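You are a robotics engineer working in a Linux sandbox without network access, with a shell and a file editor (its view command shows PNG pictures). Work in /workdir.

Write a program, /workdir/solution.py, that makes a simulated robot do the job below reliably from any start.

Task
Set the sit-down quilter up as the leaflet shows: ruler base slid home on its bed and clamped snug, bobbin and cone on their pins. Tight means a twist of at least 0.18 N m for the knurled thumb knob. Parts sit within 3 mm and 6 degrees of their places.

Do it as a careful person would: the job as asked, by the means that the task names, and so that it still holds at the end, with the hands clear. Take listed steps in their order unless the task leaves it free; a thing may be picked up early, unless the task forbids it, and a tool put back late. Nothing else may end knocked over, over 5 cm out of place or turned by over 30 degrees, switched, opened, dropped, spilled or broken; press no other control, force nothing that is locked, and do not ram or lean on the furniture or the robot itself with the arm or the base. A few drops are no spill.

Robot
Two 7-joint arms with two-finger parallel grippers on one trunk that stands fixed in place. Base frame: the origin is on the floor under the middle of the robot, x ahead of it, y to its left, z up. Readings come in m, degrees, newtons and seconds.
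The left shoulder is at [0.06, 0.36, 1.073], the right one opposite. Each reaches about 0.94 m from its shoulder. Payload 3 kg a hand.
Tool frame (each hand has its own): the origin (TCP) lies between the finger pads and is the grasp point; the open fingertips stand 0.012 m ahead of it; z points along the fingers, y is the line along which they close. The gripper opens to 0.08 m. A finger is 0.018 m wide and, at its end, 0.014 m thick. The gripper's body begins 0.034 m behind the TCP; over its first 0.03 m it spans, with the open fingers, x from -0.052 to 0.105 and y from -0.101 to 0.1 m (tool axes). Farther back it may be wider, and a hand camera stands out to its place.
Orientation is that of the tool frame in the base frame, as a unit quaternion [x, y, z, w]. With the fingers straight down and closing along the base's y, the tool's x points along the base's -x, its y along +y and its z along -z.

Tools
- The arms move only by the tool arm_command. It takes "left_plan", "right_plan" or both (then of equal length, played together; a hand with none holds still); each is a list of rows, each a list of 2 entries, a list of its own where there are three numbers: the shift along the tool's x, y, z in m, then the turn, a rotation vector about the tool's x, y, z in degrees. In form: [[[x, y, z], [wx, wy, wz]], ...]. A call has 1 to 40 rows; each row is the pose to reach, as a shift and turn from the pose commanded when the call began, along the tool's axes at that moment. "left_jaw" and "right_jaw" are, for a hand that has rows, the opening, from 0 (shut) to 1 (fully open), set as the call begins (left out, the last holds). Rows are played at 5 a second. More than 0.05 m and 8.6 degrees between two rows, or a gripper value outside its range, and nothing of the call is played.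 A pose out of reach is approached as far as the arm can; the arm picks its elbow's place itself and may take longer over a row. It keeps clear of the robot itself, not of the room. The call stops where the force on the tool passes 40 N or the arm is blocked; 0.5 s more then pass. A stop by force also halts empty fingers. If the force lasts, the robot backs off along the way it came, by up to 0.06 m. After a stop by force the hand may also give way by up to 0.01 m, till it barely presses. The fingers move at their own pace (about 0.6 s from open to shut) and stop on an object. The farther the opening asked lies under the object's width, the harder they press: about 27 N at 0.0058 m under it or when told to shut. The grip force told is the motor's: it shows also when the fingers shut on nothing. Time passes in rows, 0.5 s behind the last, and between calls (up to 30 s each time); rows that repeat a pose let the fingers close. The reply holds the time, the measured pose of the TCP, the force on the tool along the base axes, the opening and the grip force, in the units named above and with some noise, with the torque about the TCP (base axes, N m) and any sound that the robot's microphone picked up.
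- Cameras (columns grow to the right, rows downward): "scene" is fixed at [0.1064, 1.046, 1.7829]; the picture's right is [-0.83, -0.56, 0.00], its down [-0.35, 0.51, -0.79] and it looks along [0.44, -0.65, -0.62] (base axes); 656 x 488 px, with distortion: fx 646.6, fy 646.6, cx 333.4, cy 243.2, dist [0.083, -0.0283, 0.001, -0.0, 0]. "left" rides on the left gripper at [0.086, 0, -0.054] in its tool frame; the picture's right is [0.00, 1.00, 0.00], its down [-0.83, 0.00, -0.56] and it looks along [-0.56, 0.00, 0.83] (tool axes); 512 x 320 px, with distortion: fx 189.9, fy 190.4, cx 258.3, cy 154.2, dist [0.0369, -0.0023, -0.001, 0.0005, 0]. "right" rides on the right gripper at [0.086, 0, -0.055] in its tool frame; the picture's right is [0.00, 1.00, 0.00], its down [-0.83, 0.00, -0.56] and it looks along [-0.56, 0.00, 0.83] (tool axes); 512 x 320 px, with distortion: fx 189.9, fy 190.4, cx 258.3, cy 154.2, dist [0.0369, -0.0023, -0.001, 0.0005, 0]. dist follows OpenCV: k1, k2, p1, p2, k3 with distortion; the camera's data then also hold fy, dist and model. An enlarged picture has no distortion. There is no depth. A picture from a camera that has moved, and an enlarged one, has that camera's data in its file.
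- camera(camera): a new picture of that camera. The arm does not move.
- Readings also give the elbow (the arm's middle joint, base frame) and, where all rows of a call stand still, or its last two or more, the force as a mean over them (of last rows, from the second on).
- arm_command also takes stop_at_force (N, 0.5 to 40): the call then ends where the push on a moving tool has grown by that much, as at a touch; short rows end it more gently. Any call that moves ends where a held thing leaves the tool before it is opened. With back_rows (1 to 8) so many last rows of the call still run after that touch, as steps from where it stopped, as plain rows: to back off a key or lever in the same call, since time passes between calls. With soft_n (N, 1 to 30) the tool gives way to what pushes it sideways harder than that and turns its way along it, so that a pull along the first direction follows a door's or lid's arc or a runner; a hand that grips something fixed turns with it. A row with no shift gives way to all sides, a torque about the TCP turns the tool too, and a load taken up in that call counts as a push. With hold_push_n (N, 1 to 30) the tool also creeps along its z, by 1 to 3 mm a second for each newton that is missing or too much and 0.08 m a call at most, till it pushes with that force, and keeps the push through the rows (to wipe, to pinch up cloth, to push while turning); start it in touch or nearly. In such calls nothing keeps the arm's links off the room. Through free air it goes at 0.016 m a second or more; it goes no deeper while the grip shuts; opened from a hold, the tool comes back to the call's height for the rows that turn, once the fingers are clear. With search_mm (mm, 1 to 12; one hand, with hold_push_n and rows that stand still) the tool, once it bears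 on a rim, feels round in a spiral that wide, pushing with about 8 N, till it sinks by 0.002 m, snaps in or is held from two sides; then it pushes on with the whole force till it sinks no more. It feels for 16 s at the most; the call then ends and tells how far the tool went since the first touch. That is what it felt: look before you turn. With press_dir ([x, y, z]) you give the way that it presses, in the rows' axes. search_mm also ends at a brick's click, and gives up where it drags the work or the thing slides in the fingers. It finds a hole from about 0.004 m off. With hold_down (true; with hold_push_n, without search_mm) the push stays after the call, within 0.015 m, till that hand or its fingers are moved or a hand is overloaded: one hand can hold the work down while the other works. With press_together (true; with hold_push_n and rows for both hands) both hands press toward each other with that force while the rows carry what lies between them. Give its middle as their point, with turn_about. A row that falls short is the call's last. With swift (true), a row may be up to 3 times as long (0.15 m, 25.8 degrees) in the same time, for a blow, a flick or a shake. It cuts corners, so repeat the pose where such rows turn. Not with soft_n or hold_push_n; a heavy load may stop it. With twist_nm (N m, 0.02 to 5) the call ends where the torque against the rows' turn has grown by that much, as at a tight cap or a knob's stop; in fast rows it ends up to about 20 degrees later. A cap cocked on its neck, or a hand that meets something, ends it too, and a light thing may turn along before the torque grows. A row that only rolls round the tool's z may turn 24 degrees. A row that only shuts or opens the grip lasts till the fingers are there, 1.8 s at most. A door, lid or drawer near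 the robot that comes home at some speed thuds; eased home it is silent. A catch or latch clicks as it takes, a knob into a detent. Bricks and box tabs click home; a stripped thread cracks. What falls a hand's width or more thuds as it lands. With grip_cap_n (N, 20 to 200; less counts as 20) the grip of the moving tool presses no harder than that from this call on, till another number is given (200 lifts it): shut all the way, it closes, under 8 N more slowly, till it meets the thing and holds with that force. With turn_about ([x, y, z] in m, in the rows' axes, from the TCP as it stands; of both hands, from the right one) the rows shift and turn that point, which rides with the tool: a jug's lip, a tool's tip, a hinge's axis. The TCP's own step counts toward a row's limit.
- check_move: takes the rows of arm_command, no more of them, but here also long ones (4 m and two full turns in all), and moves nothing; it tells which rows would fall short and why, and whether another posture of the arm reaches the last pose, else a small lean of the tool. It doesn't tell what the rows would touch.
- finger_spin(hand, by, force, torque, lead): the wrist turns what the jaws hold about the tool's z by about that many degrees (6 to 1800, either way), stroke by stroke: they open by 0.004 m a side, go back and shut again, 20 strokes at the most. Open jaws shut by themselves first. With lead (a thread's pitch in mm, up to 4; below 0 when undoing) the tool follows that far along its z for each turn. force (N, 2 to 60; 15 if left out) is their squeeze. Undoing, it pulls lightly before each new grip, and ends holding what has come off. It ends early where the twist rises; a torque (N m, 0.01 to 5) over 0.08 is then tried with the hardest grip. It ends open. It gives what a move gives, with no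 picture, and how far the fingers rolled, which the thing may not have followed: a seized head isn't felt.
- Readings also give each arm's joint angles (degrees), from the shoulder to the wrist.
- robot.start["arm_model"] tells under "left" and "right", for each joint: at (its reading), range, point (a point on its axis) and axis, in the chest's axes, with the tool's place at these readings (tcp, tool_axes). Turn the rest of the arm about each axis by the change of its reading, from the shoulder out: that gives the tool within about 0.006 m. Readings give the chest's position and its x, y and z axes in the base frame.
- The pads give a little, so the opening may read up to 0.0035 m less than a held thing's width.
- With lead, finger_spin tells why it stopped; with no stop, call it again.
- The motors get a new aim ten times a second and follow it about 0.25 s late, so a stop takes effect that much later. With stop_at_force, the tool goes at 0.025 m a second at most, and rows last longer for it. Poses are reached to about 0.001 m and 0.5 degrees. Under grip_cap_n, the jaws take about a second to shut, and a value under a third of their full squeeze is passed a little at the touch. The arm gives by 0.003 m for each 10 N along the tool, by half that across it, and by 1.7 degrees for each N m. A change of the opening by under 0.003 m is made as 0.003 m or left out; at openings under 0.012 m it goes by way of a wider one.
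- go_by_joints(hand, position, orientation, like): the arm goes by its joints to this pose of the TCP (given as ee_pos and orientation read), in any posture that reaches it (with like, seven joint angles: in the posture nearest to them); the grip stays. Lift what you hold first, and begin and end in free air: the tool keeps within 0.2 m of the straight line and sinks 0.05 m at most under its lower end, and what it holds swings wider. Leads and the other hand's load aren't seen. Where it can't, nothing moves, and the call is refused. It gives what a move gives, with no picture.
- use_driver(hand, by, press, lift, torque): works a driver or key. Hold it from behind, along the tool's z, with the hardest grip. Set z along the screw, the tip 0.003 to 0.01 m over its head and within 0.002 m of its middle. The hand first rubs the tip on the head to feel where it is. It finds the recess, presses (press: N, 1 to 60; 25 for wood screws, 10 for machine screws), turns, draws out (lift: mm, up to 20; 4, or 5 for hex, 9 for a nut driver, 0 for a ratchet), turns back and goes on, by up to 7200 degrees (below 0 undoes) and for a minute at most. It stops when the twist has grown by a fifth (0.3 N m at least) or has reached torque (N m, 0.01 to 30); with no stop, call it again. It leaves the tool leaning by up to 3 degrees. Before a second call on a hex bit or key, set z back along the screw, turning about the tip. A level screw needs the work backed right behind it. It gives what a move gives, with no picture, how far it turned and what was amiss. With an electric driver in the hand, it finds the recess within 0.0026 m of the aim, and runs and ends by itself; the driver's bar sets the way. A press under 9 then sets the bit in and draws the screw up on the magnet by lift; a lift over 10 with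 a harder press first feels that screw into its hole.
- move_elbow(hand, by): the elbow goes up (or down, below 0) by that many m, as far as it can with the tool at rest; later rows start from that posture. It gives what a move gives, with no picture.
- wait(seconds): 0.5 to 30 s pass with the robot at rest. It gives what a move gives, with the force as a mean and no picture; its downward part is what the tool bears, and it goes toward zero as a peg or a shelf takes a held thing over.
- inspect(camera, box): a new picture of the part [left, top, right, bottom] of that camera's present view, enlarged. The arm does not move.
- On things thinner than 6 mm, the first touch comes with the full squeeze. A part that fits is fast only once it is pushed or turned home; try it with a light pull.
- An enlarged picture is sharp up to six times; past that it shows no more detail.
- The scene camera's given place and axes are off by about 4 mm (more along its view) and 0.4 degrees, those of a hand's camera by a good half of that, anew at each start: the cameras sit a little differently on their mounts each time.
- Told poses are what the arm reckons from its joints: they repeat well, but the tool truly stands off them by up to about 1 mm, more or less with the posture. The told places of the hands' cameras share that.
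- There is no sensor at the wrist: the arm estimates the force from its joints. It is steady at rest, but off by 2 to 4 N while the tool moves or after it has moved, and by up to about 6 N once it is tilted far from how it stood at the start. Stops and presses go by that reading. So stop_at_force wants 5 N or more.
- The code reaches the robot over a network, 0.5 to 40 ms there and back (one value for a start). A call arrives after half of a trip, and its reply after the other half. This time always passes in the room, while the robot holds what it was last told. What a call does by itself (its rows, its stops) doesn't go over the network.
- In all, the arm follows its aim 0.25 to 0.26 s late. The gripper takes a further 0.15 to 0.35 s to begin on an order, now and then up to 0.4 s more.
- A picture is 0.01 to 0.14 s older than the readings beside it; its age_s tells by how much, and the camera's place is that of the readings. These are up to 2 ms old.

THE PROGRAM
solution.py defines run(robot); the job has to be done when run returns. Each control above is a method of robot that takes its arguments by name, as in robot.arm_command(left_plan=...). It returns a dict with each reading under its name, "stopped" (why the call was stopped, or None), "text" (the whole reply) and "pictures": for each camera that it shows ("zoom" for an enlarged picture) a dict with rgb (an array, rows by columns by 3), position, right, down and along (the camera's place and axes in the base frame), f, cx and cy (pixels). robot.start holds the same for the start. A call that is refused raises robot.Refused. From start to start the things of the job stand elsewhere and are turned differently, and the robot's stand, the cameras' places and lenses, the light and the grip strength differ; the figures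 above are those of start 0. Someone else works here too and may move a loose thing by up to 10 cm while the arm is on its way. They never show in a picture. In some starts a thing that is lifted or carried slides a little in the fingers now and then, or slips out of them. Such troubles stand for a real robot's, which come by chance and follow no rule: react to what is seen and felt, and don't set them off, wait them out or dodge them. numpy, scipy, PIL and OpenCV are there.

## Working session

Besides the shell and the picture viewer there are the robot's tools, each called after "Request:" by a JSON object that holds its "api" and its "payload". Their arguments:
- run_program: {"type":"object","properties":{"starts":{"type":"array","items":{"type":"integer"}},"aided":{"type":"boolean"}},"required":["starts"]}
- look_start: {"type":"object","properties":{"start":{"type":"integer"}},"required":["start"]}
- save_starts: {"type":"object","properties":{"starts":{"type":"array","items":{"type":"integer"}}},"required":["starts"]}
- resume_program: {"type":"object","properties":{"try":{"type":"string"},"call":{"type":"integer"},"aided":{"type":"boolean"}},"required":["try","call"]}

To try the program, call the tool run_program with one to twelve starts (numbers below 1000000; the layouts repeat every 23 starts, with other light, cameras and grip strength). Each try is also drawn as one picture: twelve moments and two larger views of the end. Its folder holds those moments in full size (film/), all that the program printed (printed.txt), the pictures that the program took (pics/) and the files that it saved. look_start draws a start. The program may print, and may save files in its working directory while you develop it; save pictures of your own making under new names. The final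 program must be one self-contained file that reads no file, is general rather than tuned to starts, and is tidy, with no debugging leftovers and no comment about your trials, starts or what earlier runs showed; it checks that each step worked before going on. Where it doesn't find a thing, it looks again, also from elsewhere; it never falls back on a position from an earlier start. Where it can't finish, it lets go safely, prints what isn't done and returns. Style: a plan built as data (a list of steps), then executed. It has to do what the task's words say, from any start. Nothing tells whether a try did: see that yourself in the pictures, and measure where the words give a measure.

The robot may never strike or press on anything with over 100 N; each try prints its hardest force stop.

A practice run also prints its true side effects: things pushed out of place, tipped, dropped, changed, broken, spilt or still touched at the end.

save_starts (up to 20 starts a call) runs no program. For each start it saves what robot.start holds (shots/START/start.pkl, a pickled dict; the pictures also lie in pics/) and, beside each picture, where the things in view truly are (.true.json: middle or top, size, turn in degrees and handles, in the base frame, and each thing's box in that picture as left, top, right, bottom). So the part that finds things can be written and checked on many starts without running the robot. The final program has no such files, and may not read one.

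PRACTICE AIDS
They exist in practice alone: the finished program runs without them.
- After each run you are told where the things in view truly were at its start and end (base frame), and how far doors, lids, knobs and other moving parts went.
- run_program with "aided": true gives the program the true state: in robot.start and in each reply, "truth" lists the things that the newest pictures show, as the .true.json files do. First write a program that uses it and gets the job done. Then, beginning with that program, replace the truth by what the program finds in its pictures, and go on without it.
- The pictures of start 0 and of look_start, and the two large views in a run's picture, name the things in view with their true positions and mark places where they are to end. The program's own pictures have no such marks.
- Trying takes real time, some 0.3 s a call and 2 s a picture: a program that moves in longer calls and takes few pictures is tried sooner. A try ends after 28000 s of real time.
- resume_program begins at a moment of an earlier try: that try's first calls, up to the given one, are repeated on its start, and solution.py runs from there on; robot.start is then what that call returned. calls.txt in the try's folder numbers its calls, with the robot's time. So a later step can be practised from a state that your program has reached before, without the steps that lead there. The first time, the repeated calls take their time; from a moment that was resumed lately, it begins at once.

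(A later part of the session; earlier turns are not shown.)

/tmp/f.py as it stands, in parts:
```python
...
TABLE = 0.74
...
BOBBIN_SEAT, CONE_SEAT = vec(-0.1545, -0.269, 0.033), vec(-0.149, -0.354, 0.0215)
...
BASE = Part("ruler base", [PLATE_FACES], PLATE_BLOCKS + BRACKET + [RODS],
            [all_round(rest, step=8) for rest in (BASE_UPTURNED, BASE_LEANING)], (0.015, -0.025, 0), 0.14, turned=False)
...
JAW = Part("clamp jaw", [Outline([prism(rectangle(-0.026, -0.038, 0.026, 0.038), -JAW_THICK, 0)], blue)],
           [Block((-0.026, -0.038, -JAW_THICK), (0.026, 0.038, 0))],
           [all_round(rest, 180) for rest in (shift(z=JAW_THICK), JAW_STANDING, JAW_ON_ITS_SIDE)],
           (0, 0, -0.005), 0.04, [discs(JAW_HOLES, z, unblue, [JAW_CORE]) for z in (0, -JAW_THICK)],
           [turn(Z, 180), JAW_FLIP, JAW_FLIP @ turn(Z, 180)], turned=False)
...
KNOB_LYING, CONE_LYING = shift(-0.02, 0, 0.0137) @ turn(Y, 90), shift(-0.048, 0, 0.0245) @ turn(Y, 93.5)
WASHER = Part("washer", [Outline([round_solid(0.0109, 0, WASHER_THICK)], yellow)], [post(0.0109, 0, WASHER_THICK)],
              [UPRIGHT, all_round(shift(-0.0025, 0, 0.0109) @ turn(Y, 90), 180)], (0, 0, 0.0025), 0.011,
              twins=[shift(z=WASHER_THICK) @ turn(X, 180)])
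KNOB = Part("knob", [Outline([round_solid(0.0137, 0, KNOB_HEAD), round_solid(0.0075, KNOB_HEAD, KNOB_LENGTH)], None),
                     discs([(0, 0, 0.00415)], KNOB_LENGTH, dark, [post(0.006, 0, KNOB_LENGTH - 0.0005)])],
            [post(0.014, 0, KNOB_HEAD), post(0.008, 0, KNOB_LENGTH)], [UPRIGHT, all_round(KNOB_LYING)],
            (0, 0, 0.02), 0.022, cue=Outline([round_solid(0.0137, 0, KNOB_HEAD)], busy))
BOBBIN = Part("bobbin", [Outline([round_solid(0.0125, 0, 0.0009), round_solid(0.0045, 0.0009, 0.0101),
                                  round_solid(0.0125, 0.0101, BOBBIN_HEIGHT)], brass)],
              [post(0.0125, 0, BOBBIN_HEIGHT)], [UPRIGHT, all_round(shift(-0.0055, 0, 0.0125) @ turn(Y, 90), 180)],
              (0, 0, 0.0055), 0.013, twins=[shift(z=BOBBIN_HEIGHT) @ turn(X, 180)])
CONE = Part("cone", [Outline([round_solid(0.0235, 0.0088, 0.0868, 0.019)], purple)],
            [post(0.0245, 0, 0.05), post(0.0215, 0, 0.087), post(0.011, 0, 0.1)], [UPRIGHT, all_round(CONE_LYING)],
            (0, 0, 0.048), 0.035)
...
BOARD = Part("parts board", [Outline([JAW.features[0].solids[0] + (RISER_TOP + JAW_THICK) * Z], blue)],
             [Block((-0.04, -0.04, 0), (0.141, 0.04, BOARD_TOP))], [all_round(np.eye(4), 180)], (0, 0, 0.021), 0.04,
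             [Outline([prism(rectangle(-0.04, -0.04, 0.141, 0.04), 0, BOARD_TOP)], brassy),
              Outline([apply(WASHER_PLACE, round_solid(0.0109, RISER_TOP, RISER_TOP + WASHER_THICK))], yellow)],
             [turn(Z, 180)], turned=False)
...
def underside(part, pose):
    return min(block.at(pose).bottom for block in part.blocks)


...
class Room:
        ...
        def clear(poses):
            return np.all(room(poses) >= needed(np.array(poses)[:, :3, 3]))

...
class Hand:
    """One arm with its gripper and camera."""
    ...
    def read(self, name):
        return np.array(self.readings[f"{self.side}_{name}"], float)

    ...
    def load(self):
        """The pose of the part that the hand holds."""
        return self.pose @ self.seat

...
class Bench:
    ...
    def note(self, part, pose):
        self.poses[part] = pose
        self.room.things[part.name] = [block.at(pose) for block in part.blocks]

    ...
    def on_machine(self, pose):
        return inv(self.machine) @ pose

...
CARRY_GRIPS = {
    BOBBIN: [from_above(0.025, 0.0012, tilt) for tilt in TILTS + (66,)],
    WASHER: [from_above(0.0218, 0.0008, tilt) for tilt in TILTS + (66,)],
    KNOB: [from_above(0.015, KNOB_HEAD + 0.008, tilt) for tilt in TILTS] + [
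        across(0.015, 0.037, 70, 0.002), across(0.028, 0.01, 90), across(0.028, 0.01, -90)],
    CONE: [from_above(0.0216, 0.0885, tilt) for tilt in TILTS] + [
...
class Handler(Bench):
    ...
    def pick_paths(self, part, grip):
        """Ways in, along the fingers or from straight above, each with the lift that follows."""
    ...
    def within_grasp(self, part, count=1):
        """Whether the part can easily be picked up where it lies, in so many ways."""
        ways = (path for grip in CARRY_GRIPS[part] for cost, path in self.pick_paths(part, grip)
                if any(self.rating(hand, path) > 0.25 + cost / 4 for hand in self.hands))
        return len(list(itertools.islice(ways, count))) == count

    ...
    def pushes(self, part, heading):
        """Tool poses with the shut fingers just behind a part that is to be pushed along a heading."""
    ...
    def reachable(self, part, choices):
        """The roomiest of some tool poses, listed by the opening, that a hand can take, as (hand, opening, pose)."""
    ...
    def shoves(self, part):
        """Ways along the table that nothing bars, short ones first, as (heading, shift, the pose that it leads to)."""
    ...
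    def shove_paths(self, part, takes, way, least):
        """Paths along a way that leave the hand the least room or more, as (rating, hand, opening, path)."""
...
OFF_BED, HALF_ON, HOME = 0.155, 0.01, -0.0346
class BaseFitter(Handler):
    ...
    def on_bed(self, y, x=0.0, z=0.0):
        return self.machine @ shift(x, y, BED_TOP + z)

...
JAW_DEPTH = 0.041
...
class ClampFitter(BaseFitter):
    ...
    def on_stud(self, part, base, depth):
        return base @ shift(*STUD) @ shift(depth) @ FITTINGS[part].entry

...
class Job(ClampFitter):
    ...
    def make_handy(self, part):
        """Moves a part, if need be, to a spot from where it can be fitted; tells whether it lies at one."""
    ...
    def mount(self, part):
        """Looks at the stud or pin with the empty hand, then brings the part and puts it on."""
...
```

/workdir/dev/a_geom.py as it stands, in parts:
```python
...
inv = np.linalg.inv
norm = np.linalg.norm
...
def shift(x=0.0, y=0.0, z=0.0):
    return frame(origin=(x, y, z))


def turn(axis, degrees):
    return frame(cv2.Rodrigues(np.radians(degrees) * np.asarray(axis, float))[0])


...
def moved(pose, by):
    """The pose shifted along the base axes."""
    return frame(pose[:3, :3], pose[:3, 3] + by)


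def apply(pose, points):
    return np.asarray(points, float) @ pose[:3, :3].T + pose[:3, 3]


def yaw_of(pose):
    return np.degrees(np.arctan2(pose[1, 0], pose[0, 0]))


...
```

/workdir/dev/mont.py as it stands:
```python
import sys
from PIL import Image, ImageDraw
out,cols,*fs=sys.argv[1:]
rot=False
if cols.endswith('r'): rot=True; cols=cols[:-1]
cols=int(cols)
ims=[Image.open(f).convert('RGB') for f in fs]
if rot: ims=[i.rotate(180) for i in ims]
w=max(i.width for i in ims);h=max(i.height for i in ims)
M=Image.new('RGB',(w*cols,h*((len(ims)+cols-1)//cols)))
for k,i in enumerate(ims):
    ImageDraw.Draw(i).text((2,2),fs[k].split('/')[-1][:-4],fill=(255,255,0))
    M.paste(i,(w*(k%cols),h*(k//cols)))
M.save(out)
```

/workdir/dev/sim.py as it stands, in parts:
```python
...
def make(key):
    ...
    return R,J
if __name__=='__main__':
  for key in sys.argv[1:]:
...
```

```bash
cd /workdir/dev; cat > t130.py <<'EOF'
import sys; args=sys.argv[1:]; src=open('sim.py').read(); exec(src[:src.index("if __name__")])
R,J=make('2'); M=J.machine; print(M[:3,3], J.poses[BOARD][:3,3], yaw_of(J.poses[BOARD]))
B=J.on_bed(HOME); J.note(BASE,B); J.note(JAW,J.on_stud(JAW,B,JAW_DEPTH)); J.note(KNOB,shift(0.622,-0.381,TABLE)@KNOB_LYING)
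tilt=float(args[0]) if args else 28
P=shift(0.66,-0.012,0.747)@turn(Z,-2)@turn(Y,tilt)@shift(z=-0.0025); P=moved(P,(TABLE-underside(WASHER,P))*Z); print(P[:3,3])
J.note(WASHER,P); R.step=5
t=time.time()
print('picks',[(i,len(J.pick_paths(WASHER,g))) for i,g in enumerate(CARRY_GRIPS[WASHER])],J.within_grasp(WASHER))
sh=list(J.shoves(WASHER)); print([(h,round(norm(w),2)) for h,w,e in sh])
for h in sorted({h for h,w,e in sh}):
    tk=J.reachable(WASHER,{0:J.pushes(WASHER,h)})
    print(h,len(tk),[(round(norm(w),2),len(list(itertools.islice(J.shove_paths(WASHER,tk,w,-0.001),3))),(J.note(WASHER,e),J.within_grasp(WASHER,6),J.note(WASHER,P))[1]) for hh,w,e in sh if hh==h])
print(time.time()-t)
try: J.mount(WASHER); print('ok',R.picks)
except Trouble as e: print('FAIL',e)
EOF
python3 t130.py; sed -n '/^def likely_spots/,/^def lean_of/p' f_find.py
```

```text
[0.7791 0.1086 0.74  ] [0.616 0.066 0.74 ] -92.0
[ 0.6588 -0.012   0.7451]
picks [(0, 0), (1, 0), (2, 0), (3, 0), (4, 0), (5, 0), (6, 6), (7, 0), (8, 0)] True
[(0, np.float64(0.04)), (15, np.float64(0.04)), (30, np.float64(0.04)), (45, np.float64(0.04)), (60, np.float64(0.04)), (285, np.float64(0.04)), (300, np.float64(0.04)), (315, np.float64(0.04)), (330, np.float64(0.04)), (345, np.float64(0.04)), (45, np.float64(0.08)), (60, np.float64(0.08)), (75, np.float64(0.08)), (270, np.float64(0.08)), (285, np.float64(0.08)), (300, np.float64(0.08)), (45, np.float64(0.12)), (60, np.float64(0.12)), (75, np.float64(0.12)), (45, np.float64(0.16)), (60, np.float64(0.16)), (75, np.float64(0.16)), (45, np.float64(0.2)), (60, np.float64(0.2))]
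0 12 [(np.float64(0.04), 0, False)]
15 12 [(np.float64(0.04), 0, False)]
30 12 [(np.float64(0.04), 0, False)]
45 12 [(np.float64(0.04), 0, False), (np.float64(0.08), 0, False), (np.float64(0.12), 0, False), (np.float64(0.16), 0, False), (np.float64(0.2), 0, False)]
60 12 [(np.float64(0.04), 0, False), (np.float64(0.08), 0, False), (np.float64(0.12), 0, False), (np.float64(0.16), 0, False), (np.float64(0.2), 0, False)]
75 12 [(np.float64(0.08), 3, False), (np.float64(0.12), 0, False), (np.float64(0.16), 0, False)]
270 12 [(np.float64(0.08), 3, False)]
285 12 [(np.float64(0.04), 3, False), (np.float64(0.08), 3, False)]
300 12 [(np.float64(0.04), 0, False), (np.float64(0.08), 0, False)]
315 12 [(np.float64(0.04), 0, False)]
330 12 [(np.float64(0.04), 0, False)]
345 12 [(np.float64(0.04), 0, False)]
5.66619086265564
plan washer left 0.97 6 [[-0.3, -0.17, -0.94], [0.94, -0.08, -0.33]]
plan washer left 0.76 6 [[-0.33, -0.09, -0.94], [0.94, -0.08, -0.33]]
plan washer right 1.11 6 [[-0.0, 0.34, -0.94], [0.94, 0.09, -0.33]]
plan washer left 0.82 6 [[-0.34, -0.0, -0.94], [0.94, 0.0, -0.34]]
plan washer left 0.74 4 [[-0.3, -0.17, -0.94], [0.94, -0.08, -0.33]]
plan washer left 0.87 6 [[-0.33, -0.09, -0.94], [0.94, -0.08, -0.33]]
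plan washer left 0.8 1 [[-0.33, -0.09, -0.94], [0.94, -0.08, -0.33]]
plan washer right 1.21 6 [[0.17, -0.3, -0.94], [0.94, -0.08, -0.33]]
plan washer right 0.88 1 [[-0.3, -0.17, -0.94], [0.94, -0.08, -0.33]]
plan washer right 0.86 1 [[-0.34, -0.0, -0.94], [0.94, 0.0, -0.34]]
FAIL no hand can bring the washer to its place
def likely_spots(part, views, spots, hiders, count):
    """Where, on a grid (rows, columns, 3) of spots, the pictures show a patch of the part's tint and size."""
    tint, cell = part.cue.tint, norm(spots[0, 0] - spots[0, 1])
    best = np.zeros(spots.shape[:2])
    for view in views:
        seen = view.shows(spots, hiders)
        if seen.any():
            strength = view.sample(tint, 0.7, view.project(spots))
            patch, around = (ndimage.gaussian_filter(strength * seen, k * part.radius / cell)
                             / (ndimage.gaussian_filter(1.0 * seen, k * part.radius / cell) + 1e-6) for k in (0.4, 1.2))
            best = np.maximum(best, seen * (patch - np.maximum(around, np.median(strength[seen]))))
    peaks = np.argwhere((best == ndimage.maximum_filter(best, int(1.5 * part.radius / cell))) & (best > 0.004))
    return [spots[tuple(peak)] for peak in sorted(peaks, key=lambda peak: -best[tuple(peak)])[:count]]


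def sharpest(views, point, hiders):
    """The views that show a point best, one for each place of a camera."""
    chosen = []
    for view in sorted(views, key=lambda view: norm(view.eye - point) / view.f):
        if view.shows(point, hiders, 12) and all(norm(view.eye - other.eye) > 0.01 for other in chosen):
            chosen.append(view)
    return chosen


def evidence(features, pose, views, width, hiders=()):
    """How well (up to 1) the tints inside and outside of the outlines agree with the pose."""
    return scan(features, views, [pose], np.zeros((1, 3)), width, hiders)[0]


def knurling(pose, view):
    """How plainly (up to 1) the side of the knob's head that faces the camera shows its ribs."""
    x, y, _ = apply(inv(pose), view.eye)
    around, along_axis = np.meshgrid(np.arctan2(y, x) + np.linspace(-0.9, 0.9, 60), np.linspace(0.006, 0.014, 7))
    points = apply(pose, np.stack([0.0137 * np.cos(around), 0.0137 * np.sin(around), along_axis], -1))
    slope = np.tanh(np.diff(view.sample(bright, 0.7, view.project(points)).mean(0)) / 0.003)
    return min(1.3 * np.mean(np.abs(slope) - np.abs(ndimage.gaussian_filter(slope, 3))), 1)


def likeness(part, pose, view, width, hiders):
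    """How much (up to 1) what lies within the outline looks like the part."""
    return knurling(pose, view) if part is KNOB else evidence(part.features[:1], pose, [view], width, hiders)


def match(part, stance, view, spot, height, hiders):
    """The part's best pose of a stance, at a height and near the spot, as (certainty, pose)."""
    spread, step = 0.5 * part.radius + 0.006, 0.0015 + 0.045 * part.radius
    offsets = grid((-spread, spread, step), (-spread, spread, step), (0, 0, 1))
    details = part.features[1:] if stance is UPRIGHT else []
    z = height + part.centre(stance[0])[2]
    x, y, _ = view.eye + (spot - view.eye) * (z - view.eye[2]) / (spot[2] - view.eye[2])
    rests = [shift(x, y, height) @ rest for rest in stance]
    score, pose = scan(part.looks + details, [view], rests, offsets, 0.75 * step, hiders)
    if score < 0.2:
        return 0.0, None
    outline, freedom = part.features[0], level(0.01, 0.0002, 6 if len(stance) > 1 else 0)
    pose, share = fit([outline] + details, pose, [view], freedom, 1.2 * step, hiders)
    pose = right_way_up(part, pose, [view], hiders)
    tints = likeness(part, pose, view, 0.6 * step, hiders)
    if details:
        tints = min(evidence([feature], pose, [view], 0.6 * step, hiders) for feature in part.features)
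    in_sight = len(visible_edges(outline, pose, view, 2, hiders)[0]) / max(len(outline.edges(pose, view, 2)[0]), 1)
    return share * tints * min(in_sight / 0.6, 1), pose


def lean_of(part, pose):
```

```bash
cd /workdir/dev; cat > t131.py <<'EOF'
import sys; args=sys.argv[1:]; src=open('sim.py').read(); exec(src[:src.index("if __name__")])
for key in args:
    R,J=make(key); M=J.machine; R.step=1; track=[]
    old=Hand.hop
    def hop(h,j):
        old(h,j)
        if h.part is CONE: track.append(np.round(apply(inv(M),h.load[:3,3])*1000).astype(int).tolist())
    Hand.hop=hop; out=io.StringIO(); t=time.time()
    c=np.round(J.on_machine(J.poses[CONE])[:2,3],3)
    with contextlib.redirect_stdout(out):
        try: J.make_handy(CONE); a=list(track); track.clear(); J.note(BASE,J.on_bed(HOME)); J.note(BOBBIN,M@shift(*BOBBIN_SEAT)); J.mount(CONE)
        except Trouble as e: a=e
    Hand.hop=old
    print(key,np.round(M[:2,3],2),c,'%ds'%(time.time()-t),'\n  park',a,'\n  mount',track,flush=True)
EOF
nproc; (for k in 0 1 2 3 4 5 6 7 8 9 10 11; do echo $k; done) | xargs -P 6 -n 2 python3 t131.py; grep -h -c "" ../runs/066_start100/printed.txt
```

```text
2
0 [0.83 0.21] [-0.148 -0.446] 4s 
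  park [] 
  mount [[-148, -446, 56], [-148, -446, 97], [-148, -400, 97], [-149, -354, 97]]
8 [0.88 0.06] [-0.092 -0.516] 5s 
  park [] 
  mount [[-92, -516, 56], [-92, -516, 97], [-106, -476, 97], [-120, -435, 97], [-135, -395, 97], [-149, -354, 97]]
4 [0.78 0.11] [-0.194 -0.498] 5s 
  park [] 
  mount [[-194, -498, 56], [-194, -498, 97], [-183, -462, 97], [-171, -426, 97], [-160, -390, 97], [-149, -354, 97]]
6 [0.78 0.11] [ 0.014 -0.493] 9s 
  park [] 
  mount [[14, -493, 56], [14, -493, 97], [57, -511, 97], [58, -520, 97], [11, -520, 97], [-36, -520, 97], [-82, -520, 97], [-129, -520, 97], [-150, -494, 97], [-150, -447, 97], [-149, -401, 97], [-149, -354, 97]]
1 [0.78 0.11] [-0.134 -0.458] 5s 
  park [] 
  mount [[-134, -458, 56], [-134, -458, 97], [-139, -424, 97], [-144, -389, 97], [-149, -354, 97]]
2 [0.78 0.11] [ 0.028 -0.557] 10s 
  park [] 
  mount [[28, -557, 56], [28, -557, 97], [65, -530, 97], [52, -520, 97], [6, -520, 97], [-40, -520, 97], [-86, -520, 97], [-132, -520, 97], [-150, -492, 97], [-150, -446, 97], [-149, -400, 97], [-149, -354, 97]]
10 [0.78 0.16] [-0.093 -0.198] 10s 
  park [[-93, -198, 48], [-104, -246, 48], [-105, -294, 48], [-105, -343, 48], [-105, -392, 48], [-103, -441, 48], [-100, -490, 48], [-100, -490, 15]] 
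  mount [[-100, -490, 56], [-100, -490, 97], [-116, -445, 97], [-133, -399, 97], [-149, -354, 97]]
5 [0.78 0.31] [ 0.059 -0.461] 8s 
  park [] 
  mount [[59, -461, 56], [59, -461, 97], [75, -504, 97], [51, -520, 97], [5, -520, 97], [-41, -520, 97], [-87, -520, 97], [-132, -520, 97], [-150, -492, 97], [-149, -446, 97], [-149, -400, 97], [-149, -354, 97]]
9 [0.78 0.01] [-0.161 -0.147] 11s 
  park [[-161, -147, 56], [-161, -147, 96], [-161, -196, 96], [-161, -245, 96], [-161, -294, 96], [-161, -343, 96], [-160, -392, 96], [-160, -441, 96], [-160, -490, 96], [-160, -490, 55], [-160, -490, 15]] 
  mount [[-160, -490, 56], [-160, -490, 97], [-156, -445, 97], [-153, -399, 97], [-149, -354, 97]]
11 [0.78 0.11] [-0.041 -0.477] 6s 
  park [] 
  mount [[-41, -477, 56], [-41, -477, 97], [-86, -457, 97], [-131, -437, 97], [-176, -416, 97], [-190, -376, 97], [-190, -327, 97], [-190, -277, 97], [-190, -228, 97], [-178, -260, 97], [-163, -307, 97], [-149, -354, 97]]
7 [0.78 0.11] [-0.184 -0.198] 8s 
  park [[-184, -198, 56], [-184, -198, 96], [-183, -247, 96], [-182, -296, 96], [-182, -344, 96], [-181, -393, 96], [-181, -441, 96], [-180, -490, 96], [-180, -490, 55], [-180, -490, 15]] 
  mount [[-180, -490, 56], [-180, -490, 97], [-170, -445, 97], [-159, -399, 97], [-149, -354, 97]]
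3 [0.78 0.11] [-0.163 -0.187] 8s 
  park [[-163, -187, 56], [-163, -187, 96], [-163, -231, 96], [-162, -274, 96], [-162, -317, 96], [-161, -360, 96], [-161, -404, 96], [-160, -447, 96], [-160, -490, 96], [-160, -490, 55], [-160, -490, 15]] 
  mount [[-160, -490, 56], [-160, -490, 97], [-156, -445, 97], [-153, -399, 97], [-149, -354, 97]]
1
```

```bash
cd /workdir/runs; for d in 0[4-6]*_start*; do f=$d/trace.txt; [ -f $f ] || continue; awk -v d=$d '/^STEP/{s=$0} /^plan /{p=$2 $3} /^  close/{p=$2} /TROUBLE.*(left the tool|left the fingers|forced)/{print d, "|", p, "|", s, "|", substr($0,1,70)}' $f; done | grep -i cone
```

```text
046_start0 | cone | STEP put the cone on its pin | TROUBLE the right hand did not get through (stopped in row 4 (right ha
046_start10 | cone | STEP clear the way | TROUBLE the right arm was stopped on its way (stopped (right hand): th
054_start26 | cone | STEP clear the way | TROUBLE the right arm was stopped on its way (forced drop)
054_start32 | cone | STEP clear the way | TROUBLE the right hand did not get through (forced drop)
059_start33 | cone | STEP clear the way | TROUBLE the right hand did not get through (stopped in row 5 (right ha
059_start72 | cone | STEP clear the way | TROUBLE the right arm was stopped on its way (stopped (right hand): th
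063_start34 | cone | STEP put the cone on its pin | TROUBLE the right arm was stopped on its way (stopped (right hand): th
066_start102 | cone | STEP clear the way | TROUBLE the right arm was stopped on its way (stopped (right hand): th
```

```bash
cd /workdir/runs; for d in 046_start10 054_start26 059_start72 063_start34 066_start102; do echo "== $d"; grep -vE "^[0-9]+ |^ +[0-9]" $d/trace.txt | awk '/^  close cone/{c=1} /^  close [^c]/{c=0} c&&/TROUBLE.*(left the tool|forced)/{n=9} n>0{print substr($0,1,150); n--}' | head -14; done
```

```text
== 046_start10
TROUBLE the right arm was stopped on its way (stopped (right hand): the held thing left the tool; the commanded pose is now the measured one)
[51] go_ r0 t70 [0.6489,-0.2887,0.9393] F[1.6,0.5,1.0] M[0.01,0.04,-0.2] g0.0/18.2 q[69,38,-68,116,49,56,-35]  
[52] go_ r0 t72 [0.5851,-0.261,1.0328] F[-0.6,0.0,0.2] M[0.07,-0.17,-0.09] g0.0/17.6 q[87,39,-89,114,39,79,-17]  
[53] arm r3 t73 [0.5852,-0.2608,1.0328] F[-0.56,0.84,-0.74] M[-0.08,-0.2,-0.04] g0.0798/0.1 q[87,39,-89,114,39,79,-17] {'right_jaw': 1.0} 
    match cone [ 0.68  -0.332  0.788] 0.74 0.79
    match cone [ 0.68  -0.332  0.788] 0.74 0.22
plan cone right 0.37 6 [[0.0, 0.0, -1.0], [0.0, 0.0, -1.0]]
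plan knob left 0.5 1 [[0.68, -0.0, -0.73], [0.68, -0.0, -0.73]]
plan knob left 0.62 1 [[0.56, -0.39, -0.73], [0.68, -0.0, -0.73]]
== 054_start26
TROUBLE the right arm was stopped on its way (forced drop)
[62] arm r6 t76 [0.6158,-0.0795,0.8967] F[1.28,0.59,0.9] M[-0.05,0.1,-0.17] g0.0319/0.0 q[146,-60,-106,106,-63,68,-162] {'right_jaw': 0.405} 
[63] arm r6 t78 [0.6157,-0.0794,0.9366] F[0.46,-1.33,-1.13] M[0.19,-0.01,-0.18] g0.0319/0.0 q[145,-57,-103,106,-60,71,-163] {'stop_at_force': 15} 
[64] go_ r0 t79 [0.6158,-0.0794,1.017] F[0.7,-0.2,-0.7] M[0.07,0.11,-0.26] g0.0319/0.1 q[142,-53,-96,102,-54,78,-166]  
[65] go_ r0 t81 [0.589,-0.0667,1.1326] F[-1.1,-0.6,-0.4] M[0.11,-0.07,-0.08] g0.0319/0.0 q[132,-35,-88,105,-34,70,-133]  
[66] go_ r0 t82 [0.5565,-0.0282,1.1788] F[0.1,-0.4,-1.0] M[0.04,0.0,-0.06] g0.0319/0.0 q[120,-15,-81,108,-12,61,-101]  
[67] go_ r0 t84 [0.5479,0.0137,1.1474] F[0.4,0.1,-1.6] M[0.1,-0.01,0.08] g0.0319/0.1 q[107,3,-72,111,8,53,-68]  
[68] go_ r0 t85 [0.5702,0.0213,1.0486] F[0.8,0.2,-0.6] M[0.01,-0.01,0.09] g0.0319/0.0 q[96,20,-64,113,27,45,-34]  
[69] go_ r0 t87 [0.6053,-0.0447,0.9067] F[1.4,-0.4,-1.4] M[0.0,0.17,0.04] g0.0319/0.1 q[85,38,-56,117,47,35,-1]  
== 059_start72
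TROUBLE the right arm was stopped on its way (stopped (right hand): the held thing left the tool; the commanded pose is now the measured one)
[66] arm r6 t74 [0.6185,-0.3724,0.9362] F[0.01,-3.87,0.02] M[0.37,0.03,0.02] g0.033/0.1 q[-1,12,0,124,0,44,-106] {'right_jaw': 0.414} 
[67] arm r7 t77 [0.6188,-0.3721,0.9762] F[1.31,-2.53,0.96] M[0.43,0.1,0.01] g0.033/0.1 q[-1,8,0,123,0,49,-106] {'stop_at_force': 15} 
[68] go_ r0 t78 [0.6094,-0.3505,0.9941] F[-0.6,-3.2,-0.7] M[0.3,-0.22,-0.03] g0.033/0.2 q[2,7,-1,121,0,55,-69]  
[69] go_ r0 t80 [0.5983,-0.3309,1.0132] F[0.4,-3.0,-1.2] M[0.47,0.12,0.06] g0.033/0.0 q[5,5,-2,120,1,61,-32]  
[70] go_ r0 t82 [0.5852,-0.3119,1.0327] F[-0.4,-3.6,-0.3] M[0.45,-0.21,-0.08] g0.033/0.0 q[7,4,-2,118,1,67,5]  
[71] arm r3 t83 [0.585,-0.3119,1.0327] F[-0.46,-3.81,-0.35] M[0.47,-0.23,-0.08] g0.0797/0.0 q[7,4,-2,118,1,67,5] {'right_jaw': 1.0} 
    match cone [ 0.618 -0.373  0.788] 0.74 0.99
    match cone [ 0.618 -0.373  0.788] 0.74 0.2
== 063_start34
TROUBLE the right arm was stopped on its way (stopped (right hand): the held thing left the tool; the commanded pose is now the measured one)
[802] arm r6 t1442 [0.7402,-0.3696,0.8977] F[-0.14,0.72,1.03] M[-0.09,0.05,-0.08] g0.032/0.0 q[4,34,-5,96,4,50,-33] {'right_jaw': 0.405} 
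[803] arm r6 t1445 [0.7401,-0.3694,0.9374] F[-0.23,-0.87,0.41] M[0.15,0.04,0.0] g0.032/0.0 q[4,31,-5,95,3,54,-33] {'stop_at_force': 15} 
[804] go_ r0 t1446 [0.5839,-0.309,1.0326] F[-0.3,-0.4,1.2] M[0.05,-0.1,0.1] g0.032/0.0 q[8,4,-2,118,1,67,5]  
[805] arm r3 t1448 [0.5838,-0.3088,1.0321] F[-0.34,-0.28,1.08] M[0.06,-0.06,0.08] g0.08/0.1 q[8,4,-2,118,1,67,5] {'right_jaw': 1.0} 
    match cone [ 0.741 -0.37   0.788] 0.74 0.0
    match cone [ 0.741 -0.37   0.788] 0.74 0.05
    match cone [ 0.773 -0.422  0.794] 0.74 0.04
    match cone [ 0.773 -0.422  0.794] 0.74 0.6
== 066_start102
TROUBLE the right arm was stopped on its way (stopped (right hand): the held thing left the tool; the commanded pose is now the measured one)
[47] arm r6 t54 [0.6752,-0.1358,0.8909] F[-0.29,-0.47,-1.34] M[0.09,0.01,-0.06] g0.032/0.1 q[61,35,-42,113,42,30,-22] {'right_jaw': 0.4} 
[48] arm r7 t56 [0.6655,-0.1392,0.9301] F[1.01,0.92,-1.69] M[-0.18,0.13,-0.17] g0.032/0.0 q[65,30,-46,116,36,32,-18] {'stop_at_force': 15} 
[49] arm r8 t59 [0.5843,-0.2609,1.0333] F[-1.13,-1.28,1.33] M[0.05,-0.14,0.03] g0.0796/0.0 q[75,12,-68,116,13,69,2] {'right_jaw': 1.0} 
    match cone [ 0.675 -0.135  0.788] 0.74 0.41
    match cone [ 0.675 -0.135  0.788] 0.758 0.84
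    match cone [ 0.675 -0.135  0.788] 0.74 0.3
    match cone [ 0.675 -0.135  0.788] 0.758 0.29
plan cone right 0.47 6 [[0.0, 0.0, -1.0], [0.0, 0.0, -1.0]]
```

```bash
cd /workdir/runs/067_start117; awk '$2>255 && $2<480 {printf "%s:%s:%s ", $1,$2,substr($4,1,3)}' calls.txt | fold -w 4000; echo; python3 - <<'EOF'
import json,glob
for f in sorted(glob.glob('pics/*_zoom.json')):
    n=int(f[5:8])
    if 150<n<400:
        d=json.load(open(f)); print(n,[round(x,3) for x in d['position']],round(d['f']),end=' | ')
EOF
```

```text
152:258.2:arm 153:260.4:arm 154:261.9:arm 155:263.9:go_ 156:265.6:go_ 157:267.3:arm 158:268.8:go_ 159:270.4:go_ 160:271.6:arm 161:271.6:ins 162:271.6:ins 163:274.4:go_ 164:275.9:go_ 165:277.0:arm 166:279.1:arm 167:281.0:go_ 168:282.6:go_ 169:284.1:go_ 170:285.7:go_ 171:286.8:go_ 172:287.9:arm 173:289.4:arm 174:289.4:ins 175:290.9:arm 176:292.4:arm 177:292.4:ins 178:293.9:arm 179:297.7:go_ 180:299.2:go_ 181:300.7:go_ 182:302.2:go_ 183:303.3:arm 184:303.3:ins 185:304.7:arm 186:304.7:ins 187:306.9:arm 188:308.4:arm 189:308.4:ins 190:308.6:ins 191:312.0:go_ 192:313.5:go_ 193:315.0:go_ 194:316.5:go_ 195:317.5:go_ 196:318.6:arm 197:320.1:arm 198:320.1:ins 199:321.6:arm 200:323.2:arm 201:323.2:ins 202:324.7:arm 203:328.6:go_ 204:330.0:go_ 205:331.4:go_ 206:332.8:go_ 207:333.9:arm 208:333.9:ins 209:335.3:arm 210:335.3:ins 211:337.2:arm 212:338.7:arm 213:338.7:ins 214:338.9:ins 215:342.9:go_ 216:344.3:go_ 217:345.7:go_ 218:346.8:go_ 219:347.9:arm 220:349.4:arm 221:349.4:ins 222:351.0:arm 223:352.5:arm 224:352.5:ins 225:354.0:arm 226:358.1:go_ 227:359.5:go_ 228:360.9:go_ 229:362.3:go_ 230:363.4:arm 231:363.4:ins 232:364.8:arm 233:364.8:ins 234:366.9:arm 235:368.4:arm 236:368.4:ins 237:368.6:ins 238:372.5:go_ 239:373.9:go_ 240:375.3:go_ 241:376.6:go_ 242:377.7:arm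 243:379.2:arm 244:379.2:ins 245:380.7:arm 246:382.2:arm 247:382.2:ins 248:383.8:arm 249:387.8:go_ 250:389.2:go_ 251:390.6:go_ 252:392.0:go_ 253:393.1:arm 254:393.1:ins 255:394.5:arm 256:394.5:ins 257:396.5:arm 258:398.0:arm 259:398.0:ins 260:398.1:ins 261:399.2:ins 262:402.9:go_ 263:404.3:go_ 264:405.8:go_ 265:407.0:go_ 266:408.1:arm 267:409.6:arm 268:409.6:ins 269:411.2:arm 270:412.7:arm 271:412.7:ins 272:414.2:arm 273:417.9:go_ 274:419.3:go_ 275:420.8:go_ 276:422.3:go_ 277:423.4:arm 278:423.4:ins 279:424.8:arm 280:424.8:ins 281:426.6:arm 282:428.1:arm 283:428.1:ins 284:428.3:ins 285:431.8:go_ 286:433.3:go_ 287:434.8:go_ 288:436.4:go_ 289:437.3:go_ 290:438.4:arm 291:440.0:arm 292:440.0:ins 293:441.5:arm 294:443.0:arm 295:443.0:ins 296:444.5:arm 297:448.6:go_ 298:449.9:go_ 299:451.4:go_ 300:452.8:go_ 301:453.9:arm 302:453.9:ins 303:455.3:arm 304:455.3:ins 305:457.2:arm 306:458.7:arm 307:458.7:ins 308:458.9:ins 309:462.7:go_ 310:464.1:go_ 311:465.6:go_ 312:466.7:go_ 313:467.8:arm 314:469.3:arm 315:469.3:ins 316:470.8:arm 317:472.4:arm 318:472.4:ins 319:473.9:arm 320:477.7:go_ 321:479.1:go_ 
152 [0.61, 0.009, 1.14] 428 | 153 [0.61, 0.009, 1.14] 745 | 185 [0.609, 0.01, 1.139] 364 | 186 [0.609, 0.01, 1.139] 745 | 199 [0.629, 0.07, 0.921] 611 | 202 [0.628, -0.03, 0.922] 611 | 210 [0.678, 0.117, 0.864] 303 | 212 [0.677, 0.116, 0.825] 244 | 215 [0.678, 0.117, 0.864] 196 | 216 [0.678, 0.117, 0.864] 196 | 225 [0.628, 0.071, 0.922] 611 | 228 [0.628, -0.029, 0.922] 605 | 236 [0.677, 0.117, 0.864] 303 | 238 [0.677, 0.117, 0.825] 246 | 241 [0.678, 0.116, 0.864] 196 | 242 [0.678, 0.116, 0.864] 196 | 250 [0.628, 0.07, 0.922] 611 | 253 [0.628, -0.029, 0.921] 605 | 260 [0.677, 0.117, 0.865] 304 | 262 [0.676, 0.117, 0.825] 245 | 266 [0.677, 0.117, 0.865] 196 | 267 [0.677, 0.117, 0.865] 196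 | 274 [0.629, 0.071, 0.922] 611 | 277 [0.628, -0.029, 0.922] 611 | 285 [0.677, 0.117, 0.864] 303 | 287 [0.676, 0.117, 0.825] 244 | 290 [0.678, 0.117, 0.863] 196 | 291 [0.678, 0.117, 0.863] 196 | 292 [0.678, 0.117, 0.863] 197 | 300 [0.628, 0.07, 0.922] 611 | 303 [0.628, -0.029, 0.922] 611 | 310 [0.677, 0.117, 0.864] 303 | 312 [0.677, 0.116, 0.824] 245 | 315 [0.678, 0.117, 0.863] 196 | 316 [0.678, 0.117, 0.863] 196 | 325 [0.628, 0.071, 0.922] 611 | 328 [0.628, -0.029, 0.922] 611 | 335 [0.677, 0.117, 0.865] 304 | 338 [0.677, 0.116, 0.825] 246 | 341 [0.678, 0.117, 0.864] 196 | 342 [0.678, 0.117, 0.864] 196 | 349 [0.629, 0.07, 0.921] 611 | 352 [0.628, -0.029, 0.922] 611 | 360 [0.677, 0.117, 0.864] 303 | 362 [0.677, 0.117, 0.824] 246 | 367 [0.677, 0.117, 0.809] 213 | 377 [0.643, 0.021, 0.917] 213 | 
```

```bash
cd /workdir/runs/067_start117/pics; python3 /workdir/dev/mont.py /workdir/pics/a.png 3 210_zoom.png 212_zoom.png 215_zoom.png 338_zoom.png 362_zoom.png 367_zoom.png; cat 212_zoom.json; echo; cat 362_zoom.json; awk '$1>=320 && $1<350 {printf "%s:%s:%s ", $1,$2,substr($4,1,3)}' ../calls.txt
```

```text
{"position": [0.6766, 0.1161, 0.8246], "right": [0.6385, -0.7696, -0.0008], "down": [-0.4488, -0.3732, 0.812], "along": [-0.6252, -0.5182, -0.5837], "f": 243.7, "cx": 261.3, "cy": 168.4, "age_s": 0.038}
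{"position": [0.677, 0.1167, 0.8241], "right": [0.6354, -0.7721, 0.0037], "down": [-0.4513, -0.3675, 0.8131], "along": [-0.6265, -0.5184, -0.5821], "f": 245.6, "cx": 261.3, "cy": 167.3, "age_s": 0.032}320:477.7:go_ 321:479.1:go_ 322:480.6:go_ 323:482.0:go_ 324:483.1:arm 325:483.1:ins 326:484.4:arm 327:484.4:ins 328:486.7:arm 329:487.8:arm 330:489.9:arm 331:491.4:arm 332:491.4:ins 333:492.5:go_ 334:493.5:go_ 335:494.5:go_ 336:495.4:go_ 337:496.5:go_ 338:497.6:go_ 339:498.7:go_ 340:499.8:go_ 341:500.9:arm 342:500.9:ins 343:502.4:arm 344:503.9:arm 345:505.4:arm 346:506.7:arm 347:508.2:arm 348:509.7:arm 349:511.2:arm 
```

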